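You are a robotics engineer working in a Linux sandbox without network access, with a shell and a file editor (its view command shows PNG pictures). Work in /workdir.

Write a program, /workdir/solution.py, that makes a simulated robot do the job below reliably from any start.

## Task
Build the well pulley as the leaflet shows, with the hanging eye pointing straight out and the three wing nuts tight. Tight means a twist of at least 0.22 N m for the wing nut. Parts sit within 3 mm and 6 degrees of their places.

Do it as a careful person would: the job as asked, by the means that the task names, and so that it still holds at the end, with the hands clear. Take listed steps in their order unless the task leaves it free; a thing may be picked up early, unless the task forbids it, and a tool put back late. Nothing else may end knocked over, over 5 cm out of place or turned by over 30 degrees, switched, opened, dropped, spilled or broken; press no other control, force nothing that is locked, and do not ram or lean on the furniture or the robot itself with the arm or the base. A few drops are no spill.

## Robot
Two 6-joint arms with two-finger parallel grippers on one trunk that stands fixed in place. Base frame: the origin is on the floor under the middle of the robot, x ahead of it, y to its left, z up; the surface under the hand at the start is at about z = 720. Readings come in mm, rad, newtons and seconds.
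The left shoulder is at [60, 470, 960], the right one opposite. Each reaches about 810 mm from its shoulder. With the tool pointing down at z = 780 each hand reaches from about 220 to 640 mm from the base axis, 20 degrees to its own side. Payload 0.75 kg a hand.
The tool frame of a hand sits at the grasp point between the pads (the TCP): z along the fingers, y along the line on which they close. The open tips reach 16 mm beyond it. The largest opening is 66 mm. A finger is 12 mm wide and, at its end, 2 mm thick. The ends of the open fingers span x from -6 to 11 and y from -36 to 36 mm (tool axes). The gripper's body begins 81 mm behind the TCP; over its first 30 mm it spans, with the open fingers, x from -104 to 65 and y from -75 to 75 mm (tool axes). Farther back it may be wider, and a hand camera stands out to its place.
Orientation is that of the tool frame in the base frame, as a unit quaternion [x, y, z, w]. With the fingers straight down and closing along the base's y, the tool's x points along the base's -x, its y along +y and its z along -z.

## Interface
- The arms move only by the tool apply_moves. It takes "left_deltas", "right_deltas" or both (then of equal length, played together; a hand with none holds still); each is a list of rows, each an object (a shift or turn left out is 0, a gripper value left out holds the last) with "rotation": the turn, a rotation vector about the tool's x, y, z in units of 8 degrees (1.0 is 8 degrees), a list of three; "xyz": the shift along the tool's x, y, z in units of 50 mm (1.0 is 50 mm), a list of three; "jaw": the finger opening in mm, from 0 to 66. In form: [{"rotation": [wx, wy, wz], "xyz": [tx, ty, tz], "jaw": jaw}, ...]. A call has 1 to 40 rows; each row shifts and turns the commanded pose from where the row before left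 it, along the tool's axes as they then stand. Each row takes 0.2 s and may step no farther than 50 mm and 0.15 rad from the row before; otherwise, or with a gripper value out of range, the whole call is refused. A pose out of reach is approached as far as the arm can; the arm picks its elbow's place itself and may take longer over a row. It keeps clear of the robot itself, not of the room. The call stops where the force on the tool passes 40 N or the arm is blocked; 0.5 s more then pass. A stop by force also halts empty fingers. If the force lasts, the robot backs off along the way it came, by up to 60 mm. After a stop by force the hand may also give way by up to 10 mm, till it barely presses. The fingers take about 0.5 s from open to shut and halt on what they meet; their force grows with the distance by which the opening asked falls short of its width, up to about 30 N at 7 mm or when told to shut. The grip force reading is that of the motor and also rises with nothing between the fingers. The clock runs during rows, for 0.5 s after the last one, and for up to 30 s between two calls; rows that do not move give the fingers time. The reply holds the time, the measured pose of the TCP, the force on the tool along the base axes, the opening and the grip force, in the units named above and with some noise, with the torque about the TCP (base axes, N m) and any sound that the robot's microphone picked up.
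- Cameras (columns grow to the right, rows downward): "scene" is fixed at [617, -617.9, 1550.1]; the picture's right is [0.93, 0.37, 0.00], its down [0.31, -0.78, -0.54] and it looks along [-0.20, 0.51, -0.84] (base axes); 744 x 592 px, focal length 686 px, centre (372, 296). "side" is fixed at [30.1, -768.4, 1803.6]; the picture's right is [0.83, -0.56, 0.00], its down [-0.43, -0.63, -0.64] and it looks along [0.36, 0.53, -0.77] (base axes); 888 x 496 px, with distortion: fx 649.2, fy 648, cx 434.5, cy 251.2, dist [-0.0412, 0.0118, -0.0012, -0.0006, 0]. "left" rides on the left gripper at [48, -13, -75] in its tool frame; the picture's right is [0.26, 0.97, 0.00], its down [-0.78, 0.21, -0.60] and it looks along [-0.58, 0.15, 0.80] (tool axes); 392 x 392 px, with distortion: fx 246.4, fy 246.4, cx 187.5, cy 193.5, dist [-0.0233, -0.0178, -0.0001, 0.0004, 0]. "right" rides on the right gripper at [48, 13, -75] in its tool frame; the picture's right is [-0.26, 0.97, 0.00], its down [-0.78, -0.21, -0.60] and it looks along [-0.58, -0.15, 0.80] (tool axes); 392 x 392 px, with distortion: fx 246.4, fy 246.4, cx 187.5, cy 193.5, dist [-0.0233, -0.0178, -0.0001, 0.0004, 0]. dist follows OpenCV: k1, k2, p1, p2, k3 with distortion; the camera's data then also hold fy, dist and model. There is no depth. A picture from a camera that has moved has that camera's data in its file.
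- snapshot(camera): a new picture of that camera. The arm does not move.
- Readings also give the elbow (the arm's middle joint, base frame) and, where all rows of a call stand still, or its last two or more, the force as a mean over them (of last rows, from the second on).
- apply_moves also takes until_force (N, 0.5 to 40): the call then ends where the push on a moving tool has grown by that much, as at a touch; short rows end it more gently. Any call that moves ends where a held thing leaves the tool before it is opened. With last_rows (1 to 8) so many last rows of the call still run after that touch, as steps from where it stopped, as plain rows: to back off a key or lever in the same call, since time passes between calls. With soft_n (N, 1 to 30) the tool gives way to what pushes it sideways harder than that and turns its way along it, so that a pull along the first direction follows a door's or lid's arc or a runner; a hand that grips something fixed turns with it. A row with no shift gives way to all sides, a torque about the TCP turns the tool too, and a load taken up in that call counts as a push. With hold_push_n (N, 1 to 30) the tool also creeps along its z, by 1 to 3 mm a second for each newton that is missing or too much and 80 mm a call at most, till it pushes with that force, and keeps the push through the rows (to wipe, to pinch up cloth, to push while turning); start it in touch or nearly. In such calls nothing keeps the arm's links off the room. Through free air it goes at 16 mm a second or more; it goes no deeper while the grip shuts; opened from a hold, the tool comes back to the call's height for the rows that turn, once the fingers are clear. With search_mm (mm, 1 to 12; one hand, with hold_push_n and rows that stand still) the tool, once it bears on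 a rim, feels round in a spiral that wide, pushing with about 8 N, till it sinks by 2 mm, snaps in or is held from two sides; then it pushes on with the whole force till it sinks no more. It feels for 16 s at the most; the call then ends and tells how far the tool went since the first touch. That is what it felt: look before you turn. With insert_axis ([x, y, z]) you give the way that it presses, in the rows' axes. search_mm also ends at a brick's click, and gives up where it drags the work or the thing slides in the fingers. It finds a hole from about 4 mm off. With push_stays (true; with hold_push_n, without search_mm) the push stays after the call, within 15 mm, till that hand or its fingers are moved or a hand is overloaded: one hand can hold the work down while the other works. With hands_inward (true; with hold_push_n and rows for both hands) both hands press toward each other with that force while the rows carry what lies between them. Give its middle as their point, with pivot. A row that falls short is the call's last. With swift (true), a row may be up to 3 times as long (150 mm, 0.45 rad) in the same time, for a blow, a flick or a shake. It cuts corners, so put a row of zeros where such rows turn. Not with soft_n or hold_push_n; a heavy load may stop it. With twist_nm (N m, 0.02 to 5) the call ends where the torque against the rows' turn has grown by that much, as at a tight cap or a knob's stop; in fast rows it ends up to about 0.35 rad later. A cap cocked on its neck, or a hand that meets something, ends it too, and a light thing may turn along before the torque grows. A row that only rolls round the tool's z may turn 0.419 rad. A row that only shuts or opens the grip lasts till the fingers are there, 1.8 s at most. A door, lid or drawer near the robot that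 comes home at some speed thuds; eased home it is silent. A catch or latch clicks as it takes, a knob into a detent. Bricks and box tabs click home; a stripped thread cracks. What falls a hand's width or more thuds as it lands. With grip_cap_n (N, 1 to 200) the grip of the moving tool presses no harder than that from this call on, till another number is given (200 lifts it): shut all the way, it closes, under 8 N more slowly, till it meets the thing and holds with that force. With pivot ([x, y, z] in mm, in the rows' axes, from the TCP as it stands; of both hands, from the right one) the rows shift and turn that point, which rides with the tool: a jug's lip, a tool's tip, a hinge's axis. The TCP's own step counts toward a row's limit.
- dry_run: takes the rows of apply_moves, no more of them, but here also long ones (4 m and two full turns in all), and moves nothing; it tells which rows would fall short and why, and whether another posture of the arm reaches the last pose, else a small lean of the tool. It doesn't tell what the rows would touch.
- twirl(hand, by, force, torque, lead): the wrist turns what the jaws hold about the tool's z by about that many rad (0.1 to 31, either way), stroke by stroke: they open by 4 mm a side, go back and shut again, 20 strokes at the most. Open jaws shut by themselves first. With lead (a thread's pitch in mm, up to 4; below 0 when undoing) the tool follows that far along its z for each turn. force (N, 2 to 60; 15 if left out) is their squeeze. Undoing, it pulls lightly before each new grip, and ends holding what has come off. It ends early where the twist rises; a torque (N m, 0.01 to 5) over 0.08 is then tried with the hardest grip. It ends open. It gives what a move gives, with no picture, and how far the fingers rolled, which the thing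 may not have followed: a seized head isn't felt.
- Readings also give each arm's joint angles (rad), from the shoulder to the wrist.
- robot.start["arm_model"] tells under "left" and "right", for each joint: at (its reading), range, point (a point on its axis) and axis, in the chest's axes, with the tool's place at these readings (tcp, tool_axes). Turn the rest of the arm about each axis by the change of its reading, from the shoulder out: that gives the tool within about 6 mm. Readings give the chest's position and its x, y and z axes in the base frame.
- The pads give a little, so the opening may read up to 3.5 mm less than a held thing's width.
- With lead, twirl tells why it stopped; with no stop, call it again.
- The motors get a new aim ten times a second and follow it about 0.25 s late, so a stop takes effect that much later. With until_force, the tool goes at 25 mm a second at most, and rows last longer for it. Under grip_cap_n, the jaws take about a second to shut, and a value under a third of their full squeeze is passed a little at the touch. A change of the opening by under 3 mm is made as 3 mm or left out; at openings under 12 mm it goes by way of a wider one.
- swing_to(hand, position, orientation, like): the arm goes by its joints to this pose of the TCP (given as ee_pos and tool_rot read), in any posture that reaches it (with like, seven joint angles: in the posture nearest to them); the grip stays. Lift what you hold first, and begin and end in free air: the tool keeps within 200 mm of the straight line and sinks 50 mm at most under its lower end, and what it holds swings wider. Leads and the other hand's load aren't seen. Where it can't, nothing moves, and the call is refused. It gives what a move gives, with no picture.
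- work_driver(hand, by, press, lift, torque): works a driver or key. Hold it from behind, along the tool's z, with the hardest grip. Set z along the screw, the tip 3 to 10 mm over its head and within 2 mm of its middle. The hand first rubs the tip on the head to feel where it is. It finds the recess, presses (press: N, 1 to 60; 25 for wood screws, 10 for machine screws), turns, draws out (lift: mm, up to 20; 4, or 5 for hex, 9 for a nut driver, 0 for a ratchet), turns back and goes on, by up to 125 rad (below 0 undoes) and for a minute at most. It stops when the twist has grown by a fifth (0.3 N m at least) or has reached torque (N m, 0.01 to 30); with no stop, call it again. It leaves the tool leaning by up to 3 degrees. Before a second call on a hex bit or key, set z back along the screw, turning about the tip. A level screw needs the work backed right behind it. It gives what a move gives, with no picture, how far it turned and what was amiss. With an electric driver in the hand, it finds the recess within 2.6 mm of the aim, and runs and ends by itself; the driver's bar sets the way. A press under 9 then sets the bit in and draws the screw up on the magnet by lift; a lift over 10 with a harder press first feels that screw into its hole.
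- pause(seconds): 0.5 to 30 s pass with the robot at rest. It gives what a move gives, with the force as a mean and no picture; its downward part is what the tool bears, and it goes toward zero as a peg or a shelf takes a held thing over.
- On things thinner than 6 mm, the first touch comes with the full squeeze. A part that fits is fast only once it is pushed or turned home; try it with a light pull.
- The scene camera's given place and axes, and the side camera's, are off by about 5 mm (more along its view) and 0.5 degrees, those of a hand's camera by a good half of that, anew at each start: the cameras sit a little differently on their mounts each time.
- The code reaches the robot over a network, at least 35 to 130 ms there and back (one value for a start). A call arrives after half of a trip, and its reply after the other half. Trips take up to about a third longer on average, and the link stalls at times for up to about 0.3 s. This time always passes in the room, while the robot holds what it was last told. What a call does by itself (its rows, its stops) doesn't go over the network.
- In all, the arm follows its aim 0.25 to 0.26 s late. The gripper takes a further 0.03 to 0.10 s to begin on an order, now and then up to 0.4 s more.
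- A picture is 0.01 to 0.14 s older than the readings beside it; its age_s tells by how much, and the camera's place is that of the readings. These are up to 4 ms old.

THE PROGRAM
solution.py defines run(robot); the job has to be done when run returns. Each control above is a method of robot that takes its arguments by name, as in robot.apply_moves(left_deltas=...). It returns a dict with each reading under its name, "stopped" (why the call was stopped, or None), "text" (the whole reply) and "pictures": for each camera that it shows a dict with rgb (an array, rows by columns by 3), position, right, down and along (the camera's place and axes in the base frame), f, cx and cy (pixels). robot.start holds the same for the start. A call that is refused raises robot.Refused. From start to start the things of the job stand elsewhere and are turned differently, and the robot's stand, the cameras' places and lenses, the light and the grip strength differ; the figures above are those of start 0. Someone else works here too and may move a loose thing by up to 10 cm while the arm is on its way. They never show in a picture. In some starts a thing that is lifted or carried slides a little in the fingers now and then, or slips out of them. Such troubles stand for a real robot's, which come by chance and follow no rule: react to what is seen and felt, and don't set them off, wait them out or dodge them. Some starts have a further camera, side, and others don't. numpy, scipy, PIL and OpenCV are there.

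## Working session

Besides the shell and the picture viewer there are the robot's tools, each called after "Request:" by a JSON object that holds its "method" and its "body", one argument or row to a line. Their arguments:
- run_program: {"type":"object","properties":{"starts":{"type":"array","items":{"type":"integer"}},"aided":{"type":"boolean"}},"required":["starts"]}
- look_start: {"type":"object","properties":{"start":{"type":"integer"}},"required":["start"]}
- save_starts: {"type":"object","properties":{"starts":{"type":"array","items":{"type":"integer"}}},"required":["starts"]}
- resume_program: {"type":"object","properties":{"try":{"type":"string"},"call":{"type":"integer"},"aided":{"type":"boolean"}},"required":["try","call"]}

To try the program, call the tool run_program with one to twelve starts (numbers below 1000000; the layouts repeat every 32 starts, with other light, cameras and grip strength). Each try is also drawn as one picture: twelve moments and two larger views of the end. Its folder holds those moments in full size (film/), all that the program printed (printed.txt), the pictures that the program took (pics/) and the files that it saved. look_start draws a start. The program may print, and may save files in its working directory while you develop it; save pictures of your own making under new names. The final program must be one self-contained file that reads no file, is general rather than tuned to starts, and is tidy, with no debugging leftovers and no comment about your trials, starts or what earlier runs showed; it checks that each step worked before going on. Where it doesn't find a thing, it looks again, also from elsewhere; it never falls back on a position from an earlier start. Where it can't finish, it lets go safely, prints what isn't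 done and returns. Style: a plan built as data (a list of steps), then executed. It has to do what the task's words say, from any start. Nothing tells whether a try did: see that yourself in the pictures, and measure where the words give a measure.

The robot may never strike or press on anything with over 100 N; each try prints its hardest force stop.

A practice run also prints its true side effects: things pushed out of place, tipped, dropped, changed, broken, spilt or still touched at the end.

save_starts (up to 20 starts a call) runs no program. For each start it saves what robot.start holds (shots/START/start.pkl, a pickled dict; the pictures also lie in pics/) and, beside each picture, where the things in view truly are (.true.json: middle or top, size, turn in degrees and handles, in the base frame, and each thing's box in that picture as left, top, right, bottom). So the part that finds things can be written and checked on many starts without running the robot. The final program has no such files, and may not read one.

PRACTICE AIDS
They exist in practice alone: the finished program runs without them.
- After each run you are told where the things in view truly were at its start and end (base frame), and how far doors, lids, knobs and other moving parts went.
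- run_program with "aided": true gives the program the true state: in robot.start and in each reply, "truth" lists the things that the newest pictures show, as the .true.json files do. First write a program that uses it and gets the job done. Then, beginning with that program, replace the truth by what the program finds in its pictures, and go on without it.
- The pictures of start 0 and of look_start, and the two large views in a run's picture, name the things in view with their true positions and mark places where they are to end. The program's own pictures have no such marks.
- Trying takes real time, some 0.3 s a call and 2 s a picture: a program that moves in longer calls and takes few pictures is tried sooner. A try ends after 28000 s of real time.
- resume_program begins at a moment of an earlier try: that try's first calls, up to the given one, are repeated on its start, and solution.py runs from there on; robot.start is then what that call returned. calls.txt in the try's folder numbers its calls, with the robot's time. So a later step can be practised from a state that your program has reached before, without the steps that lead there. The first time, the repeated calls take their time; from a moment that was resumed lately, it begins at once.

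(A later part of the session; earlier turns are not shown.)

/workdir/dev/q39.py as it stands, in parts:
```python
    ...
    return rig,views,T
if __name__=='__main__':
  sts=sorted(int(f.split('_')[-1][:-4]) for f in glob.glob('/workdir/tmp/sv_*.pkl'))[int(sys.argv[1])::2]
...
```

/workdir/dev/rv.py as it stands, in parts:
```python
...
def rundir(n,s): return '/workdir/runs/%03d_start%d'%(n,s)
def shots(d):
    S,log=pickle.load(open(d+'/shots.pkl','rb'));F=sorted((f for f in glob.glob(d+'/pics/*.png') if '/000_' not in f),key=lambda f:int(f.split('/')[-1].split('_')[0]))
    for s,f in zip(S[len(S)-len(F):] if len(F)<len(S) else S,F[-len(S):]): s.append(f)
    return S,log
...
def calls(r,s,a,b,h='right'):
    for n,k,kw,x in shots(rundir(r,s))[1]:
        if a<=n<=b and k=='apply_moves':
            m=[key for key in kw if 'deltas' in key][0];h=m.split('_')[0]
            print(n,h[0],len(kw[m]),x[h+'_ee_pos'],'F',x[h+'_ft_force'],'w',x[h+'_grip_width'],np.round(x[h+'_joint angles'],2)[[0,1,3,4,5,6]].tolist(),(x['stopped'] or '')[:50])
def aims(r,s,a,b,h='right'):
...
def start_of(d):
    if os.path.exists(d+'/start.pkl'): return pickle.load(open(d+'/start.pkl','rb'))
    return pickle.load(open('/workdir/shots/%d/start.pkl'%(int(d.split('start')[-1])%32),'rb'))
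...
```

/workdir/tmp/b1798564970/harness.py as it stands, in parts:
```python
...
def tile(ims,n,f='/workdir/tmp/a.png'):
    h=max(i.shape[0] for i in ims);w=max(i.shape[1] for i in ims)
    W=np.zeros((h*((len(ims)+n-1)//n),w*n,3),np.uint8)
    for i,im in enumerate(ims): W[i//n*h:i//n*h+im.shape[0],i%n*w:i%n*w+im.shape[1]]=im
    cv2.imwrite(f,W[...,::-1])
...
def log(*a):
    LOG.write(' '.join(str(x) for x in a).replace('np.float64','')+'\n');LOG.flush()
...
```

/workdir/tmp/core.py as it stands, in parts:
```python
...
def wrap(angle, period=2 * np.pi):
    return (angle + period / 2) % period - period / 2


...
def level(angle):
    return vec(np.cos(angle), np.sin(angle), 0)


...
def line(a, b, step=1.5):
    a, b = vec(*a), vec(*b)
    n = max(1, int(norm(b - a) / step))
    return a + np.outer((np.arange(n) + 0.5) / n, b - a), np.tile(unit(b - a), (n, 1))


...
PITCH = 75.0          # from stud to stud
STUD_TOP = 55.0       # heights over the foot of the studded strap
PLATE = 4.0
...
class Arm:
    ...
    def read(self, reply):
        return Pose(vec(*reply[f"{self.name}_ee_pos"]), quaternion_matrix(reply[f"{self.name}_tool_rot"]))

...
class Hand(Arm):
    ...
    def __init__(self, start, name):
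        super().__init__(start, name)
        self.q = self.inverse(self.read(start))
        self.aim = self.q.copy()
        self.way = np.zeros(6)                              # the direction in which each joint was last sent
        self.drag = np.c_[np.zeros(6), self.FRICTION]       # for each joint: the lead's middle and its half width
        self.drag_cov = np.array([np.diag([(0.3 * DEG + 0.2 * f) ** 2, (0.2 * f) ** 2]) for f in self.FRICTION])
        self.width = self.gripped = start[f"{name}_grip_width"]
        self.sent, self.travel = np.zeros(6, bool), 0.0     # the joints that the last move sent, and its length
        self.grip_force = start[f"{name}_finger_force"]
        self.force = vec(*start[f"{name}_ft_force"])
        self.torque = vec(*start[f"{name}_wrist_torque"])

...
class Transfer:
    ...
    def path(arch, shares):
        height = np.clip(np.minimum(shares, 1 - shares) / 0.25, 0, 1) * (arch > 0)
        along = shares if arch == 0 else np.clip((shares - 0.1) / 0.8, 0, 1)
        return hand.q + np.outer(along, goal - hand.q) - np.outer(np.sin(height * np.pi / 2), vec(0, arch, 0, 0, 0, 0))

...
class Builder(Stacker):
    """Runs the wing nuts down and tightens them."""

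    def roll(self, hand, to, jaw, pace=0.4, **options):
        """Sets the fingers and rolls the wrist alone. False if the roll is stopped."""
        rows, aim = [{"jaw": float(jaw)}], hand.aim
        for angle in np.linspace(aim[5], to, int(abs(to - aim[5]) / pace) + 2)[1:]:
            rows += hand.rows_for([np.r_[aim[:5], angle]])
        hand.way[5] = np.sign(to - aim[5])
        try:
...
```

```bash
cd /workdir; for s in 171 175 176 178; do echo == $s; awk '/Done: see that the eye/{f=1} f' runs/028_start$s/log.txt | grep -E "wrench|measure|Done" | sed -E 's#/(-?[0-9]+)/1[45]##g; s#(-?[0-9]+)/(-?0\.[0-9]+)#\1:\2#g; s#0\.##g' | cut -c1-420; done
```

```text
== 171
[1091|230] Done: see that the eye still points straight out. t1717 cpu108
[1142|234]   wrench tilt 0 -71:02 -71:02 -71:14 -71:10 -71:08 -71:10 -71:10 -71:12 -71:11 -71:07 -68:25 -65:22 -61:18 -58:16 -54:20 -51:23 -47:21 -44:25 -40:28 -37:34 -34:29 -31:25 -29:24 -27:32 -25:33 -23:34 -21:45 -19:48 -16:48 -14:47 -12:51 -9:46 -7:47 -5:49 -3:49 -3:12
[1143|235]  measure True [-1 -1 43.3] y2 t0 s70 TRUE[389 -91 778] y-92 t0
[1143|235] Done: tighten the nut over the wheel. t1776 cpu110
[1192|239]   wrench tilt 1 -64:-05 -64:-03 -64:-03 -64:-04 -64:-09 -64:-04 -64:-07 -64:-03 -64:-01 -64:-05 -61:04 -58:15 -55:15 -52:26 -48:19 -45:18 -41:22 -38:29 -35:27 -31:29 -27:16 -25:32 -21:28 -18:33 -16:37 -14:36 -11:40 -9:45 -7:41 -5:45 -2:49 -0:48 0:01
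[1193|240]  measure True [-5 -2 43.4] y-2 t1 s80 TRUE[ 379 -164  778] y78 t0
[1193|240] Done: tighten the nut over the eye. t1831 cpu111
[1265|244]   wrench tilt 0 33:01 33:04 33:07 32:04 32:11 32:10 32:11 32:06 32:01 32:03 35:16 39:23 42:15 46:22 49:19 53:17 56:17 59:22 63:22 66:25 70:15 74:18 77:13 80:18 84:19 88:18 91:25 94:17 98:13 102:05 105:19 108:20 112:14 115:16 119:15 122:18 125:16 129:12 133:09 136:16 139:15 143:15 146:18 150:19 153:18 157:30 160:21 163:25 167:25 170:22 170:07
[1266|245]  measure True [    1 43.8] y-168 t0 s47 TRUE[404 -19 778] y-89 t0
[1309|249]   wrench tilt 0 -21:-08 -21:-09 -21:-03 -21:-04 -21:-02 -21:-11 -21:-14 -21:-08 -21:-10 -21:-15 -19:21 -15:27 -12:32 -9:32 -7:39 -5:34 -2:29 0:28 3:35 4:46 6:51 9:55 9:07
[1310|250]  measure True [ 2  1 44.1] y-178 t1 s67 TRUE[403 -19 778] y-98 t0
[1310|250] Done: tighten the nut over the sleeve. t1970 cpu114
[1359|254]   wrench tilt 1 -15:-02 -15:-04 -15:-06 -15:-03 -15:-06 -15:-06 -15:-08 -15:-09 -15:-11 -15:-02 -13:21 -10:19 -6:06 -3:16 1:09 4:17 8:19 11:21 14:24 18:24 21:26 24:24 28:37 31:39 33:38 35:40 37:39 40:42 42:44 44:47 47:48 48:58 48:12
[1360|255]  measure True [-1    43.3] y-41 t1 s58 TRUE[387 -93 778] y-143 t0
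[1360|255] Done: try the nut over the wheel again. t2025 cpu116
[1405|259]   wrench tilt 1 -14:-03 -14:-05 -14:-01 -13:-07 -13:-07 -13:-05 -13:-14 -13:-13 -13:-13 -13:-15 -10:00 -7:16 -4:18 -0:21 3:23 6:22 9:34 13:29 16:37 18:32 19:44 23:39 24:45 27:52 29:52 29:10
[1406|260]  measure True [-3 -2 43.3] y-20 t0 s53 TRUE[ 366 -165  778] y51 t0
[1406|260] Done: try the nut over the eye again. t2076 cpu117
[1455|264]   wrench tilt 1 -6:-02 -6:-05 -6:-04 -6:-00 -6:-07 -6:-02 -6:-05 -6:-05 -6:02 -6:-03 -3:18 -0:21 3:23 7:26 10:21 14:27 17:30 20:29 23:36 26:36 28:35 30:35 32:41 34:66 36:47/26/16 36:17
[1456|265]  measure True [ 3  2 43.7] y159 t1 s81 TRUE[409 -25 778] y-129 t0
[1456|265] Done: try the nut over the sleeve again. t2133 cpu119
[1462|268] Done: check the pulley. t2150 cpu120
== 175
[1241|252] Done: see that the eye still points straight out. t1987 cpu102
[1299|256]   wrench tilt 1 -36:-10 -36:-06 -37:-03 -37:-13 -37:-14 -37:-13 -37:-11 -37:-13 -37:-15 -37:-14 -40:-02 -43:10 -46:13 -50:10 -53:06 -57:11 -60:13 -63:19 -67:17 -70:14 -74:18 -77:14 -80:19 -84:25 -87:31 -90:27 -94:24 -97:33 -100:33 -102:37 -104:42 -106:41 -108:41 -111:39 -113:52 -115:48 -117:45 -117:06
[1300|257]  measure True [-2 -1 43.7] y-26 t1 s85 TRUE[413  52 778] y-128 t0
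[1300|257] Done: tighten the nut over the wheel. t2069 cpu103
[1352|261]   wrench tilt 1 20:-01 20:-02 20:-04 20:-02 20:-03 20:-02 20:-01 20:-03 20:-01 23:19 26:15 30:15 33:19 37:12 40:18 43:19 47:19 50:28 53:32 56:28 60:28 63:29 67:32 70:38 72:39 74:43 77:44 79:45 81:46 83:49 85:45 88:57 90:61 89:06
[1353|262]  measure True [-7 -1 42.8] y-81 t1 s69 TRUE[395 -22 778] y174 t0
[1353|262] Done: tighten the nut over the eye. t2145 cpu104
[1424|266]   wrench tilt 1 -30:-07 -30:03 -30:-02 -30:-04 -30:-12 -30:-06 -30:-12 -30:-16 -30:-12 -30:-11 -33:05 -37:-00 -40:10 -43:06 -47:04 -50:11 -54:07 -57:10 -60:09 -64:11 -68:07 -71:12 -74:09 -78:07 -82:05 -85:07 -88:04 -92:06 -95:10 -98:10 -102:08 -105:07 -109:09 -112:10 -116:06 -119:08 -123:07 -126:09 -130:13 -133:16 -137:12 -140:16 -143:18 -147:17 -150:21 -154:24 -157:23 -160:21 -164:28 -167:29 -170:27 -170:
[1425|267]  measure True [ 3  1 43.6] y-77 t1 s87 TRUE[433 123 778] y-3 t0
[1476|271]   wrench tilt 1 20:-05 20:-03 20:-05 19:-08 19:-15 19:-15 19:-15 19:-16 19:-12 19:-10 17:09 14:21 11:23 7:24 4:29 0:31 -3:32 -5:33 -8:31 -10:31 -12:33 -14:36 -17:32 -19:32 -21:36 -23:34 -26:40 -28:40 -30:40 -32:38 -34:51 -35:78 -35:15
[1477|272]  measure True [ 6 -2 43.9] y-111 t1 s69 TRUE[433 124 778] y-38 t0
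[1477|272] Done: tighten the nut over the sleeve. t2310 cpu107
[1533|276]   wrench tilt 0 77:-08 76:-06 76:-04 76:-10 76:-12 76:-14 76:-12 76:-12 76:-04 76:-08 74:09 70:14 67:12 63:08 60:15 57:12 53:11 50:13 46:16 43:20 40:21 36:20 33:27 30:29 26:32 24:31 22:31 19:26 17:31 15:39 13:39 11:44 8:45 6:44 4:43 2:52 -1:53 -1:14
[1534|277]  measure True [-3  2 43.7] y-81 t1 s70 TRUE[410  54 778] y170 t0
[1534|277] Done: try the nut over the wheel again. t2380 cpu109
[1579|281]   wrench tilt 0 -101:-05 -100:-05 -100:-05 -100:-03 -100:-11 -100:-04 -100:-08 -100:-06 -100:-05 -100:-02 -97:10 -94:28 -91:34 -88:37 -86:40 -84:40 -81:45 -79:53 -77:52 -75:49 -73:50 -70:56 -68:57 -68:12
[1580|282]  measure True [-2 -1 43.2] y-94 t1 s69 TRUE[383 -18 778] y153 t0
[1580|282] Done: try the nut over the eye again. t2447 cpu110
[1617|286]   wrench tilt 0 -20:-06 -20:-02 -20:-05 -20:-06 -20:-07 -21:-10 -21:-14 -21:-16 -21:-15 -20:-14 -23:07 -26:08 -29:19 -32:24 -36:16 -39:45 -41:83 -43:81 -42:23
[1618|287]  measure True [-1    43.9] y-126 t0 s33 TRUE[438 119 778] y-45 t0
[1622|289]  measure False [ 5  1 43.7] y-111 t1 s74 TRUE[438 119 778] y-45 t0
[1622|289] Done: try the nut over the sleeve again. t2511 cpu112
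[1629|292] Done: check the pulley. t2533 cpu113
== 176
[1040|220] Done: see that the eye still points straight out. t1670 cpu103
[1076|224]   wrench tilt 1 60:04 59:03 59:03 59:-02 59:13 59:08 59:13 59:-00 59:05 59:09 62:21 66:18 69:18 72:43 75:50 77:49 79:52 79:01
[1077|225]  measure True [-2 -1 43.6] y-83 t2 s87 TRUE[407 -92 778] y4 t0
[1077|225] Done: tighten the nut over the wheel. t1715 cpu104
[1122|229]   wrench tilt 1 -78:02 -78:06 -78:01 -78:07 -78:06 -79:09 -79:10 -78:09 -78:08 -78:14 -76:16 -72:26 -68:21 -66:28 -62:17 -58:16 -55:25 -52:29 -49:40 -46:33 -44:45 -42:45 -40:51 -38:49 -35:52 -35:02
[1123|230]  measure True [-1  3 43.1] y32 t0 s60 TRUE[ 398 -168  778] y-69 t0
[1123|230] Done: tighten the nut over the eye. t1770 cpu106
[1159|234]   wrench tilt 1 -103:04 -103:03 -103:04 -103:07 -103:07 -103:14 -103:14 -103:11 -103:17 -103:18 -100:28 -97:32 -94:32 -92:36 -89:40 -87:47 -85:47 -83:53 -81:58 -81:17
[1160|235]  measure True [-3  1 43.8] y-101 t0 s61 TRUE[422 -23 778] y-15 t0
[1160|235] Done: tighten the nut over the sleeve. t1812 cpu107
[1214|239]   wrench tilt 1 65:01 65:-03 66:-02 66:-05 66:-10 66:-08 66:-12 66:-09 66:-13 66:-09 69:-09 72:07 75:20 79:11 82:23 85:21 89:22 92:23 96:21 99:23 103:26 106:28 109:29 113:31 116:29 119:38 122:37 123:44 125:45 128:39 130:44 132:48 135:51 137:55 137:01
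[1215|240]  measure True [-3  2 43.3] y-134 t1 s62 TRUE[407 -98 778] y-55 t0
[1215|240] Done: try the nut over the wheel again. t1878 cpu108
[1261|244]   wrench tilt 1 -51:-06 -51:-01 -51:-10 -51:-04 -51:-10 -51:-10 -51:-08 -51:-10 -51:-09 -51:-09 -48:-02 -45:08 -42:18 -39:31 -35:24 -32:30 -29:35 -25:33 -23:32 -21:37 -18:33 -16:39 -14:41 -12:49 -10:47 -8:52 -6:48 -3:57 -3:-08
[1262|245]  measure True [-4 -  43.4] y9 t1 s76 TRUE[ 386 -172  778] y-100 t0
[1262|245] Done: try the nut over the eye again. t1936 cpu110
[1303|249]   wrench tilt 1 -85:01 -85:07 -85:-02 -85:-02 -85:-03 -85:05 -85:02 -85:01 -85:04 -85:05 -83:23 -79:24 -76:29 -73:43 -71:53 -69:57 -69:09
[1304|250]  measure True [ 5  3 43.4] y-97 t2 s75 TRUE[432 -31 778] y-26 t0
[1304|250] Done: try the nut over the sleeve again. t1983 cpu111
[1311|253] Done: check the pulley. t2006 cpu112
== 178
[972|202] Done: see that the eye still points straight out. t1502 cpu85
[1012|206]   wrench tilt 4 -19:03 -19:08 -20:04 -20:02 -20:06 -20:02 -20:07 -20:06 -20:06 -20:10 -17:20 -13:29 -10:29 -6:30 -3:39 -1:39 2:35 5:35 8:23 9:32 12:37 14:40 14:00
[1013|207]  measure True [-2 -2 43.3] y-25 t0 s78 TRUE[470 -35 778] y-118 t0
[1060|211]   wrench tilt 5 -7:-04 -7:-04 -7:-04 -7:00 -7:-09 -7:-10 -7:-09 -7:-10 -7:-10 -7:-03 -4:19 -1:33 2:33 6:42 8:38 11:42 13:38 16:36 18:46 20:44 23:51 25:45 28:48/23/16 30:51/27/16 32:47/26/16 35:51/24/16 34:20
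[1061|212]  measure True [-2    43.4] y-41 t0 s72 TRUE[468 -37 778] y-136 t0
[1061|212] Done: tighten the nut over the wheel. t1603 cpu88
[1108|216]   wrench tilt 1 34:04 34:07 34:-02 34:-01 34:03 34:01 34:-02 34:03 34:05 34:-06 37:11 41:14 44:15 47:20 51:24 54:27 58:30 61:31 64:33 67:36 69:34 71:44 73:47 75:51 78:46 80:46 82:47 84:50 86:53 87:05
[1109|217]  measure True [-4    43.5] y-102 t2 s81 TRUE[ 461 -112  778] y162 t0
[1109|217] Done: tighten the nut over the eye. t1656 cpu89
[1185|221]   wrench tilt 7 -36:-07 -36:-01 -36:-02 -36:00 -36:-05 -36:-05 -36:-06 -36:-02 -36:-10 -36:-06 -39:06 -43:10 -47:10 -50:10 -55:07 -58:09 -62:07 -66:06 -69:11 -73:17 -77:14 -81:12 -84:17 -88:13 -91:13 -95:16 -99:12 -102:15 -106:14 -109:16 -113:15 -116:16 -120:19 -123:22 -127:22 -130:23 -133:22 -137:21 -140:27 -143:21 -147:27 -150:30 -153:27 -154:06
[1186|222]  measure True [   -1 43.5] y-62 t1 s64 TRUE[474  38 778] y-160 t0
[1257|226]   wrench tilt 6 47:-00 47:-06 47:-06 47:-04 47:-01 47:-08 47:-02 47:-07 47:-01 47:-07 44:02 41:15 37:27 34:21 30:25 26:27 23:25 19:23 15:19 11:23 8:21 4:27 1:20 -3:18 -6:23 -10:21 -14:21 -17:20 -21:23 -24:25 -28:23 -31:21 -35:19 -38:26 -42:14 -45:20 -48:34/27/16 -51:46/26/16 -53:55/25/16 -56:56/26/16 -55:12/-0/16
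[1258|227]  measure True [ 3  2 43.6] y-129 t2 s70 TRUE[475  43 778] y124 t0
[1258|227] Done: tighten the nut over the sleeve. t1840 cpu93
[1319|231]   wrench tilt 3 27:-04 27:-00 27:-01 27:-04 27:-04 27:-09 27:-12 27:-08 27:-02 27:-02 30:16 33:14 37:17 40:17 44:10 48:13 52:11 55:12 58:23 62:22 65:21 69:23 72:22 76:28 80:25 83:27 86:31 89:36 92:33 94:49 96:49 99:37 101:40 103:51 105:42 108:54 110:47 112:48 112:05
[1320|232]  measure True [ 1 -3 43.5] y-101 t2 s73 TRUE[445 -29 778] y147 t5
[1320|232] Done: try the nut over the wheel again. t1924 cpu96
[1361|236]   wrench tilt 2 -88:01 -88:-02 -88:-02 -88:02 -88:-05 -88:-05 -87:-05 -87:-04 -87:-05 -87:-11 -84:02 -81:14 -78:12 -74:22 -72:25 -68:34 -65:32 -62:40 -59:41 -57:43 -55:48 -53:47 -51:54 -51:10
[1362|237]  measure True [-2 -  43.5] y-117 t1 s37 TRUE[411 -98 775] y127 t5
[1362|237] Done: try the nut over the eye again. t1980 cpu99
[1403|241]   wrench tilt 7 -40:-06 -41:-03 -41:02 -41:01 -41:-01 -40:-03 -40:06 -40:-01 -40:01 -40:02 -43:13 -47:24 -50:31 -54:26 -58:40 -59:60 -61:76 -61:02
[1404|242]  measure True [ 1 -1 43.7] y-135 t1 s54 TRUE[473  38 781] y119 t5
[1404|242] Done: try the nut over the sleeve again. t2039 cpu101
[1414|245] Done: check the pulley. t2078 cpu102
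```

```bash
cd /workdir/dev; cat > q48.py <<'E'
from rv import *
def series(r,st):
    d=rundir(r,st);S,L=shots(d);txt=open(d+'/log.txt').read().split('\n')
    n0=int([l for l in txt if 'see that the eye still' in l][0][1:].split('|')[0])
    arm={h:Arm(start_of(d),h) for h in('left','right')}
    base=None;out={-1:[],0:[],1:[]};idle={-1:[],0:[],1:[]};last={};stroke=0;was=False
    for n,k,kw,x in L:
        T=x.get('truth',[]);b=[t for t in T if t['name'] in('studded strap',)]
        if b: base=b[0]
        if n<n0-3 or not b: continue
        ang={}
        for t in T:
            if t['name']=='wing nut':
                i=int(round((vec(*t['centre'])-base['centre'])@level(base['yaw']*DEG)/75));a=t['yaw']-base['yaw']
                if i in last: a=last[i]+wrap(a-last[i],360)
                last[i]=ang[i]=a;idle[i].append((n,a))
        for h in arm:
            if k=='apply_moves' and h+'_deltas' in kw:
                on=x[h+'_finger_force']>5 and x[h+'_grip_width']<20
                if on and not was: stroke+=1
                was=on
                i=int(round((vec(*x[h+'_ee_pos'])-base['centre'])@level(base['yaw']*DEG)/75))
                if on and i in ang: out[i].append((stroke,ang[i],-vec(*x[h+'_wrist_torque'])@arm[h].read(x).axis,x[h+'_ft_force'][2],n))
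    return out,idle
if __name__=='__main__':
    ims=[];r=int(sys.argv[1])
    for st in map(int,sys.argv[2:]):
        out,idle=series(r,st)
        for i in (1,0,-1):
            im=np.full((230,480,3),255,np.uint8);A=np.array(out[i]).reshape(-1,5)
            if len(A):
                end=A[:,1].min();f=lambda a,t:(int(460-(a-end)*2.5),int(200-t*230))
                for t in np.arange(0,.9,.1): cv2.line(im,(0,f(0,t)[1]),(480,f(0,t)[1]),(220,220,220) if abs(t-.5)>.01 and t else (130,130,130))
                for a in range(0,190,20): cv2.line(im,(f(end+a,0)[0],0),(f(end+a,0)[0],230),(220,220,220))
                for j,s in enumerate(np.unique(A[:,0])):
                    P=np.array([f(a,t) for _,a,t,F,n in A[A[:,0]==s]]);c=[(255,0,0),(0,150,0),(0,0,255),(200,0,200),(0,150,150),(0,0,0)][j%6]
                    cv2.polylines(im,[P],False,c);cv2.putText(im,'%d'%s,(10+25*j,30),0,.5,c)
            cv2.putText(im,'%d nut %d'%(st,i),(3,12),0,.4,(0,0,0));cv2.rectangle(im,(0,0),(479,229),(0,0,0));ims.append(im)
    tile(ims,3)
E
python3 q48.py 28 171 175 176 178 182 173
```

```text
(no output)
```

View /workdir/tmp/a.png

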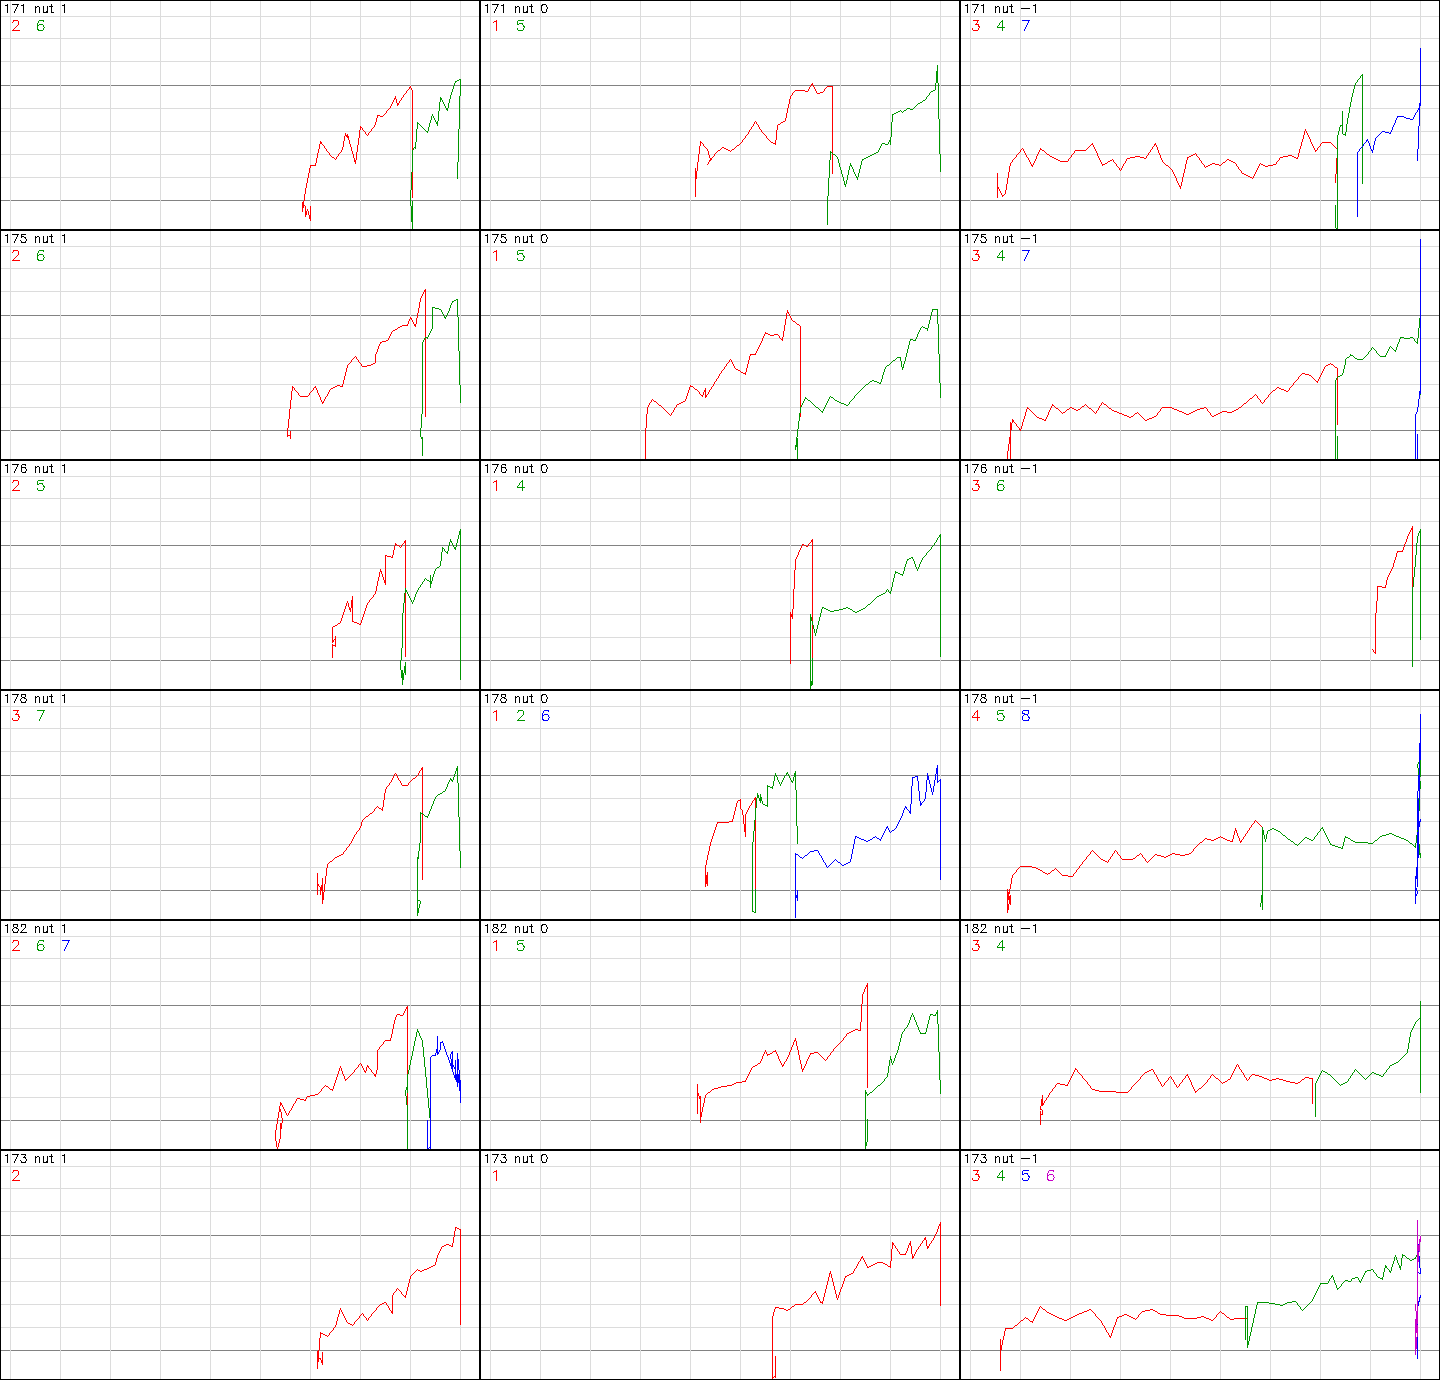

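```bash
cd /workdir/dev; cat > q49.py <<'E'
from rv import *
def total(r,st):
    d=rundir(r,st);S,L=shots(d)
    arm={h:Arm(start_of(d),h) for h in('left','right')}
    base=None;last={};first={};hist={};ends={}
    for n,k,kw,x in L:
        T=x.get('truth',[]);b=[t for t in T if t['name']=='studded strap']
        if b: base=b[0]
        if base is None: continue
        for t in T:
            if t['name']=='wing nut':
                rel=rot(Z*base['yaw']*DEG).T@(vec(*t['centre'])-base['centre']);i=int(round(rel[0]/75))
                if abs(i)>1 or np.hypot(rel[0]-75*i,rel[1])>3 or rel[2]>33.6 or rel[2]<18: continue
                a=t['yaw']-base['yaw']
                if i in last: a=last[i]+wrap(a-last[i]+110,360)-110
                else: first[i]=(a,rel[2],n)
                last[i]=a;hist.setdefault(i,[]).append((n,a-first[i][0],rel[2]))
    return first,hist
if __name__=='__main__':
  for d in sorted(glob.glob('/workdir/runs/02[5678]_*')):
    r,st=int(d.split('/')[-1][:3]),int(d.split('start')[-1])
    try: first,hist=total(r,st)
    except Exception as e: print(d,e);continue
    print(r,st,*['| %d: y0 %4.0f z0 %.0f turn %6.0f abs %4.0f z %.0f'%(i,wrap(first[i][0],360),first[i][1],hist[i][-1][1],wrap(hist[i][-1][1]+first[i][0],360),hist[i][-1][2]) for i in (1,0,-1) if i in first])
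E
python3 q49.py; python3 - <<'E'
import sys;sys.path.insert(0,'/workdir/dev')
from rv import *
S,L=shots(rundir(28,171));print(L[-1][3]['truth'][:12]);print({k:v for k,v in L[-1][3].items() if k!='truth'})
E
```

```text
25 106
25 121
25 124
25 96
26 101
26 103 | 1: y0  -15 z0 33 turn  -2208 abs  -63 z 25 | 0: y0   60 z0 33 turn  -2246 abs  -26 z 25 | -1: y0 -104 z0 33 turn  -2541 abs -125 z 25
26 106 | 1: y0  135 z0 33 turn  -2198 abs   97 z 25 | 0: y0  150 z0 33 turn  -2232 abs   78 z 25 | -1: y0   60 z0 33 turn  -2331 abs -111 z 25
26 121 | 1: y0   46 z0 33 turn  -2208 abs   -2 z 25 | 0: y0 -135 z0 33 turn  -2207 abs  178 z 25
26 140 | 1: y0   30 z0 33 turn  -2184 abs    6 z 25 | 0: y0   45 z0 33 turn  -2210 abs   -5 z 25 | -1: y0   45 z0 33 turn  -2287 abs  -82 z 25
26 142 | 1: y0  135 z0 33 turn  -2180 abs  115 z 25 | 0: y0  -45 z0 33 turn  -2211 abs  -96 z 25 | -1: y0  121 z0 33 turn  -2178 abs  103 z 25
26 151 | 1: y0    0 z0 33 turn  -2193 abs  -33 z 25 | 0: y0 -107 z0 33 turn  -4018 abs -165 z 25 | -1: y0    0 z0 33 turn   -152 abs -152 z 32
26 96 | 1: y0  -61 z0 33 turn  -2177 abs  -78 z 25 | 0: y0 -136 z0 33 turn  -2230 abs  154 z 25 | -1: y0 -135 z0 33 turn  -2331 abs   54 z 25
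27 133 | 1: y0  -31 z0 33 turn  -2208 abs  -79 z 25 | 0: y0   75 z0 33 turn  -2270 abs  -35 z 25
27 138 | 1: y0  135 z0 33 turn  -2209 abs   86 z 25 | 0: y0  135 z0 33 turn  -2292 abs    3 z 25
27 153 | 1: y0   30 z0 33 turn  -2229 abs  -39 z 27
27 174
28 168 | 1: y0  136 z0 33 turn  -2193 abs  103 z 22 | 0: y0   44 z0 33 turn  -2277 abs  -73 z 25 | -1: y0 -165 z0 33 turn  -2327 abs   28 z 28
28 171 | 1: y0 -135 z0 33 turn  -2225 abs  160 z 25 | 0: y0   75 z0 33 turn  -2275 abs  -40 z 25 | -1: y0  151 z0 33 turn  -2332 abs  -21 z 25
28 173 | 1: y0 -150 z0 33 turn  -2221 abs  149 z 25 | 0: y0 -136 z0 33 turn  -2244 abs  140 z 26 | -1: y0   60 z0 33 turn  -2332 abs -112 z 27
28 175 | 1: y0  -29 z0 33 turn  -2225 abs  -94 z 25 | 0: y0   45 z0 33 turn  -2287 abs  -82 z 25 | -1: y0 -120 z0 33 turn  -2331 abs   69 z 25
28 176 | 1: y0  120 z0 33 turn  -2272 abs    8 z 25 | 0: y0  120 z0 33 turn  -2234 abs   46 z 25 | -1: y0  105 z0 33 turn  -2183 abs   82 z 25
28 178 | 1: y0  -59 z0 33 turn  -2217 abs -116 z 22 | 0: y0   15 z0 33 turn  -2273 abs  -98 z 25 | -1: y0   46 z0 33 turn  -2333 abs -127 z 28
28 179 | 1: y0  -45 z0 33 turn  -2229 abs -114 z 25 | 0: y0  -30 z0 33 turn  -2247 abs -117 z 25 | -1: y0 -120 z0 33 turn  -2166 abs -126 z 25
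28 182 | 1: y0  136 z0 33 turn  -2234 abs   62 z 25 | 0: y0  135 z0 33 turn  -2270 abs   25 z 25 | -1: y0   63 z0 33 turn  -2314 abs  -91 z 25
[{'name': 'studded strap', 'centre': [387.0, -96.0, 753.0], 'size': [180.0, 44.0, 55.0], 'yaw': -108.0, 'tilt': 0, 'foot_top_z': [725.0, 780.0]}, {'name': 'nylon washer', 'centre': [387.0, -95.0, 762.0], 'size': [28.0, 28.0, 4.0], 'yaw': 6.0, 'tilt': 0, 'foot_top_z': [760.0, 764.0]}, {'name': 'nylon washer', 'centre': [387.0, -96.0, 731.0], 'size': [28.0, 28.0, 4.0], 'yaw': -19.0, 'tilt': 0, 'foot_top_z': [729.0, 733.0]}, {'name': 'brass bush', 'centre': [387.0, -96.0, 746.0], 'size': [16.0, 16.0, 27.0], 'yaw': -49.0, 'tilt': 0, 'foot_top_z': [733.0, 760.0]}, {'name': 'pulley wheel', 'centre': [387.0, -96.0, 746.0], 'size': [112.0, 112.0, 26.0], 'yaw': 11.0, 'tilt': 0, 'foot_top_z': [733.0, 759.0]}, {'name': 'spacer sleeve', 'centre': [409.0, -25.0, 747.0], 'size': [16.0, 16.0, 35.0], 'yaw': 65.0, 'tilt': 180, 'foot_top_z': [729.0, 764.0]}, {'name': 'hanging eye', 'centre': [356.0, -193.0, 747.0], 'size': [78.0, 48.0, 35.0], 'yaw': -108.0, 'tilt': 0, 'foot_top_z': [729.0, 764.0]}, {'name': 'drilled strap', 'centre': [387.0, -96.0, 766.0], 'size': [180.0, 44.0, 4.0], 'yaw': 73.0, 'tilt': 0, 'foot_top_z': [764.0, 768.0]}, {'name': 'wing nut', 'centre': [365.0, -166.0, 778.0], 'size': [40.0, 16.0, 20.0], 'yaw': 52.0, 'tilt': 0, 'foot_top_z': [768.0, 788.0]}, {'name': 'wing nut', 'centre': [387.0, -96.0, 778.0], 'size': [40.0, 16.0, 20.0], 'yaw': -148.0, 'tilt': 0, 'foot_top_z': [768.0, 788.0]}, {'name': 'wing nut', 'centre': [409.0, -25.0, 778.0], 'size': [40.0, 16.0, 20.0], 'yaw': -129.0, 'tilt': 0, 'foot_top_z': [768.0, 788.0]}, {'name': 'small parts board', 'centre': [410.0, -290.0, 732.0], 'size': [180.0, 210.0, 25.0], 'yaw': -91.0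, 'tilt': 0, 'foot_top_z': [720.0, 745.0]}]
{'stopped': None, 'time': 2158.5, 'left_ee_pos': [278.6, 415.4, 1008.0], 'left_tool_rot': [0.127, 0.991, -0.014, 0.032], 'left_ft_force': [-0.2, -0.6, 1.2], 'left_wrist_torque': [-0.01, 0.01, 0.01], 'left_grip_width': 66.0, 'left_finger_force': 0.1, 'left_joint angles': [0.227, -0.476, 0.0, 2.204, 0.021, 1.347, -0.033], 'left_elbow': [-22.2, 489.2, 1254.1], 'right_ee_pos': [281.9, -414.0, 1001.0], 'right_tool_rot': [-0.126, 0.992, 0.014, 0.024], 'right_ft_force': [6.0, 2.6, -0.4], 'right_wrist_torque': [-0.02, -0.23, -0.01], 'right_grip_width': 66.0, 'right_finger_force': 0.1, 'right_joint angles': [0.225, -0.447, 0.0, 2.204, 0.024, 1.335, -0.035], 'right_elbow': [-13.9, -487.0, 1256.1], "right joints allow a turn about the tool's z of": [2.967, -2.967], 'chest position': [0.1, -0.0, 959.9], 'chest axes': [[1.0, 0.0, 0.0], [0.0, 1.0, 0.0], [0.0, 0.0, 1.0]]}
```

```bash
cd /workdir; wc -l src/*; cat src/p9b_screwing.py
```

```text
   303 src/p1_geometry.py
   127 src/p2_arm.py
   467 src/p3_vision.py
   216 src/p4_motion.py
   325 src/p5_planning.py
   278 src/p6_finding.py
   297 src/p7_scout.py
   234 src/p8_handling.py
   343 src/p9a_building.py
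   124 src/p9b_screwing.py
    71 src/p9c_plan.py
  2785 total


# ----------------------------------------------------------------------------------------------------- screwing

THREAD = 1.25 / (2 * np.pi)     # mm for each rad
STROKE_END, LAG = 1.95, 0.78    # the wrist's roll at the end of a stroke, and how far the wings then trail the fingers
SPANNER, CLEAR = 23, 54         # openings at which the fingers drive the wings, and pass round them
TIGHT, SNUG = 0.49, 0.41        # N m as read, aimed at and least: the 0.22 asked for, 0.12 of friction and a margin
PRESS = 24.0                    # N, which keeps the pulley from turning with the nut


class Builder(Stacker):
    """Runs the wing nuts down and tightens them."""

    def roll(self, hand, to, jaw, pace=0.4, **options):
        """Sets the fingers and rolls the wrist alone. False if the roll is stopped."""
        rows, aim = [{"jaw": float(jaw)}], hand.aim
        for angle in np.linspace(aim[5], to, int(abs(to - aim[5]) / pace) + 2)[1:]:
            rows += hand.rows_for([np.r_[aim[:5], angle]])
        hand.way[5] = np.sign(to - aim[5])
        try:
            self.send(hand, rows[:40], **options)
        except Trouble:
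            return False
        return True

    def watch_nut(self, hand, seat, moved=1.0):
        nut = self.seated[seat]
        self.tracker.doubt(nut, (0.05, 0.05, 0.1, 0.001, 0.001, 0.15))
        if self.refit([self.view(hand)], self.base, np.outer(vec(0.5, 2, 6) * moved, SHOVE), 0.55) < 0.33:
            raise Trouble("the pulley is not where it was seen")

    def run_down(self, seat):
        """Drives a nut round with the fingers beside its wings, half a turn a stroke, till it meets the strap."""
        hand, nut, point, stops = self.nearer_hand(self.stud(seat)), self.seated[seat], Z * 12, 0

        def tool(yaw, roll):
            return upright_tool(hand, self.stud(seat, np.clip(nut.pose.p[2] + 14, 58, 64)), yaw, point, roll)

        self.reach_for(hand, nut, lambda: tool(self.where(nut).yaw, -1.2), CLEAR, 18)
        for _ in range(22):
            # The joints would creep on toward aims that still lead them.
            if hand.way[:3].any():
                self.relax(hand, 0)
            near = nut.pose.p[2] < seat.height + 1.7
            wings = hand.q[5] - wrap(self.where(nut).yaw - hand.tool.yaw, np.pi)
            free = self.roll(hand, STROKE_END, SPANNER, 0.12 if near else 0.4, twist_nm=0.1)
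            stops = 0 if free else stops + 1
            turned = max(hand.q[5] - LAG - wings, 0)
            nut.pose = nut.pose.turned(rot(-Z * turned)).shifted(-Z * THREAD * turned)
            spare = self.base.pose.into(hand.tool.out(Z * 16))[2] - CLEAR / 2 * np.sin(hand.tool.tilt) - seat.height
            if spare < 2:
                self.rise(hand, 3.5 - spare)
                self.relax(hand, 0)
            self.roll(hand, STROKE_END - np.pi - LAG if free else hand.q[5] - LAG, CLEAR)
            self.watch_nut(hand, seat, 1 if free else 6)
            if stops and nut.pose.p[2] < seat.height + 2 * min(stops, 2):
                return self.rise(hand, 25)
            if stops == 3:
                break
            self.settle(hand, tool(hand.tool.yaw if free else self.where(nut).yaw, hand.q[5] if free else -1.2), point, (1.3, 2), 3)
        raise Trouble("the nut does not run down")

    def bear_down(self, hand, goal, press):
        """A step toward a pose, which also brings the downward force nearer to press. Returns the twist."""
        lack = press - hand.force[2]
        self.send(hand, hand.rows_for([hand.strained(goal, PAD, np.clip(0.6 * lack, -8, 7) * (abs(lack) > 2))]) + [{}] * 2)
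        return -hand.torque @ hand.tool.axis

    def wrench(self, hand, seat, press):
        """Grips a nut by its hub, presses the pulley on the mat, and turns against the wings. Returns the twist."""
        nut = self.seated[seat]

        def tool():
            halfway = upright_tool(hand, self.stud(seat, seat.height + 8.3), self.where(nut).yaw - 0.65, PAD, 0)
            return halfway.turned(rot(Z * 0.35), self.stud(seat))

        self.reach_for(hand, nut, tool, 27, 17)
        self.set_jaw(hand, 0)
        if not 12 < hand.width < 22:
            raise Trouble(f"the fingers shut to {hand.width} mm on the nut's hub")
        self.relax(hand, 0)
        start, twists, best = hand.tool, [0.0, 0.0], [0.0]
        for _ in range(8):
            if hand.force[2] < press - 4 and hand.tool.p[2] > start.p[2] - 7:
                self.bear_down(hand, hand.tool, press + 3)
        while len(best) < 42 and best[-1] < TIGHT:
            goal = hand.tool.turned(rot(-Z * (0.06 if best[-1] < 0.3 else 0.04)), self.stud(seat))
            # Where the twist rises no more, the pulley is turning on the mat.
            if not hand.reaches(hand.solve(goal)) or len(best) > 7 and 0.35 < best[-1] < best[-7] + 0.02:
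                break
            twists.append(self.bear_down(hand, goal, press))
            best.append(max(best[-1], np.mean(twists[-3:])))
        nut.pose = nut.pose.turned(rot(Z * rotvec(hand.tool.R @ start.R.T)[2] * 0.8))
        self.relax(hand, 0)
        self.set_jaw(hand, 30)
        self.rise(hand, 40)
        self.watch_nut(hand, seat, 3)
        return best[-1]

    def tighten(self, seat):
        for rounds in range(5):
            hand = self.nearer_hand(self.stud(seat))
            twist = self.wrench(hand, seat, PRESS + 2 * min(rounds, 2))
            if not any(self.measure(seat, each) for each in (hand, None)):
                raise Trouble("the nut is not seen on its stud")
            down = self.seated[seat].pose.p[2] < seat.height + 3
            if twist > SNUG and down:
                return
            if twist < 0.25 or not down:
                self.run_down(seat)
        raise Trouble(f"the nut has not come tight; it took {twist:.2f} N m")

    def check_pulley(self):
        """Looks at the whole pulley and measures each part against its seat."""
        self.look_at([self.stud(seat, 25) for seat in NUTS], 170)
        for seat, thing in self.seated.items():
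            turned = max(thing.pose.tilt, abs(thing.pose.yaw) * (seat is EYE))
            if norm(thing.pose.p - seat.pose().p) > 3 or turned > 6 * DEG:
                raise Trouble(f"the {seat.kind} is {norm(thing.pose.p - seat.pose().p):.1f} mm and {turned / DEG:.0f} degrees off")

    def withdraw(self):
        for hand in self.hands.values():
            self.park(hand)
```

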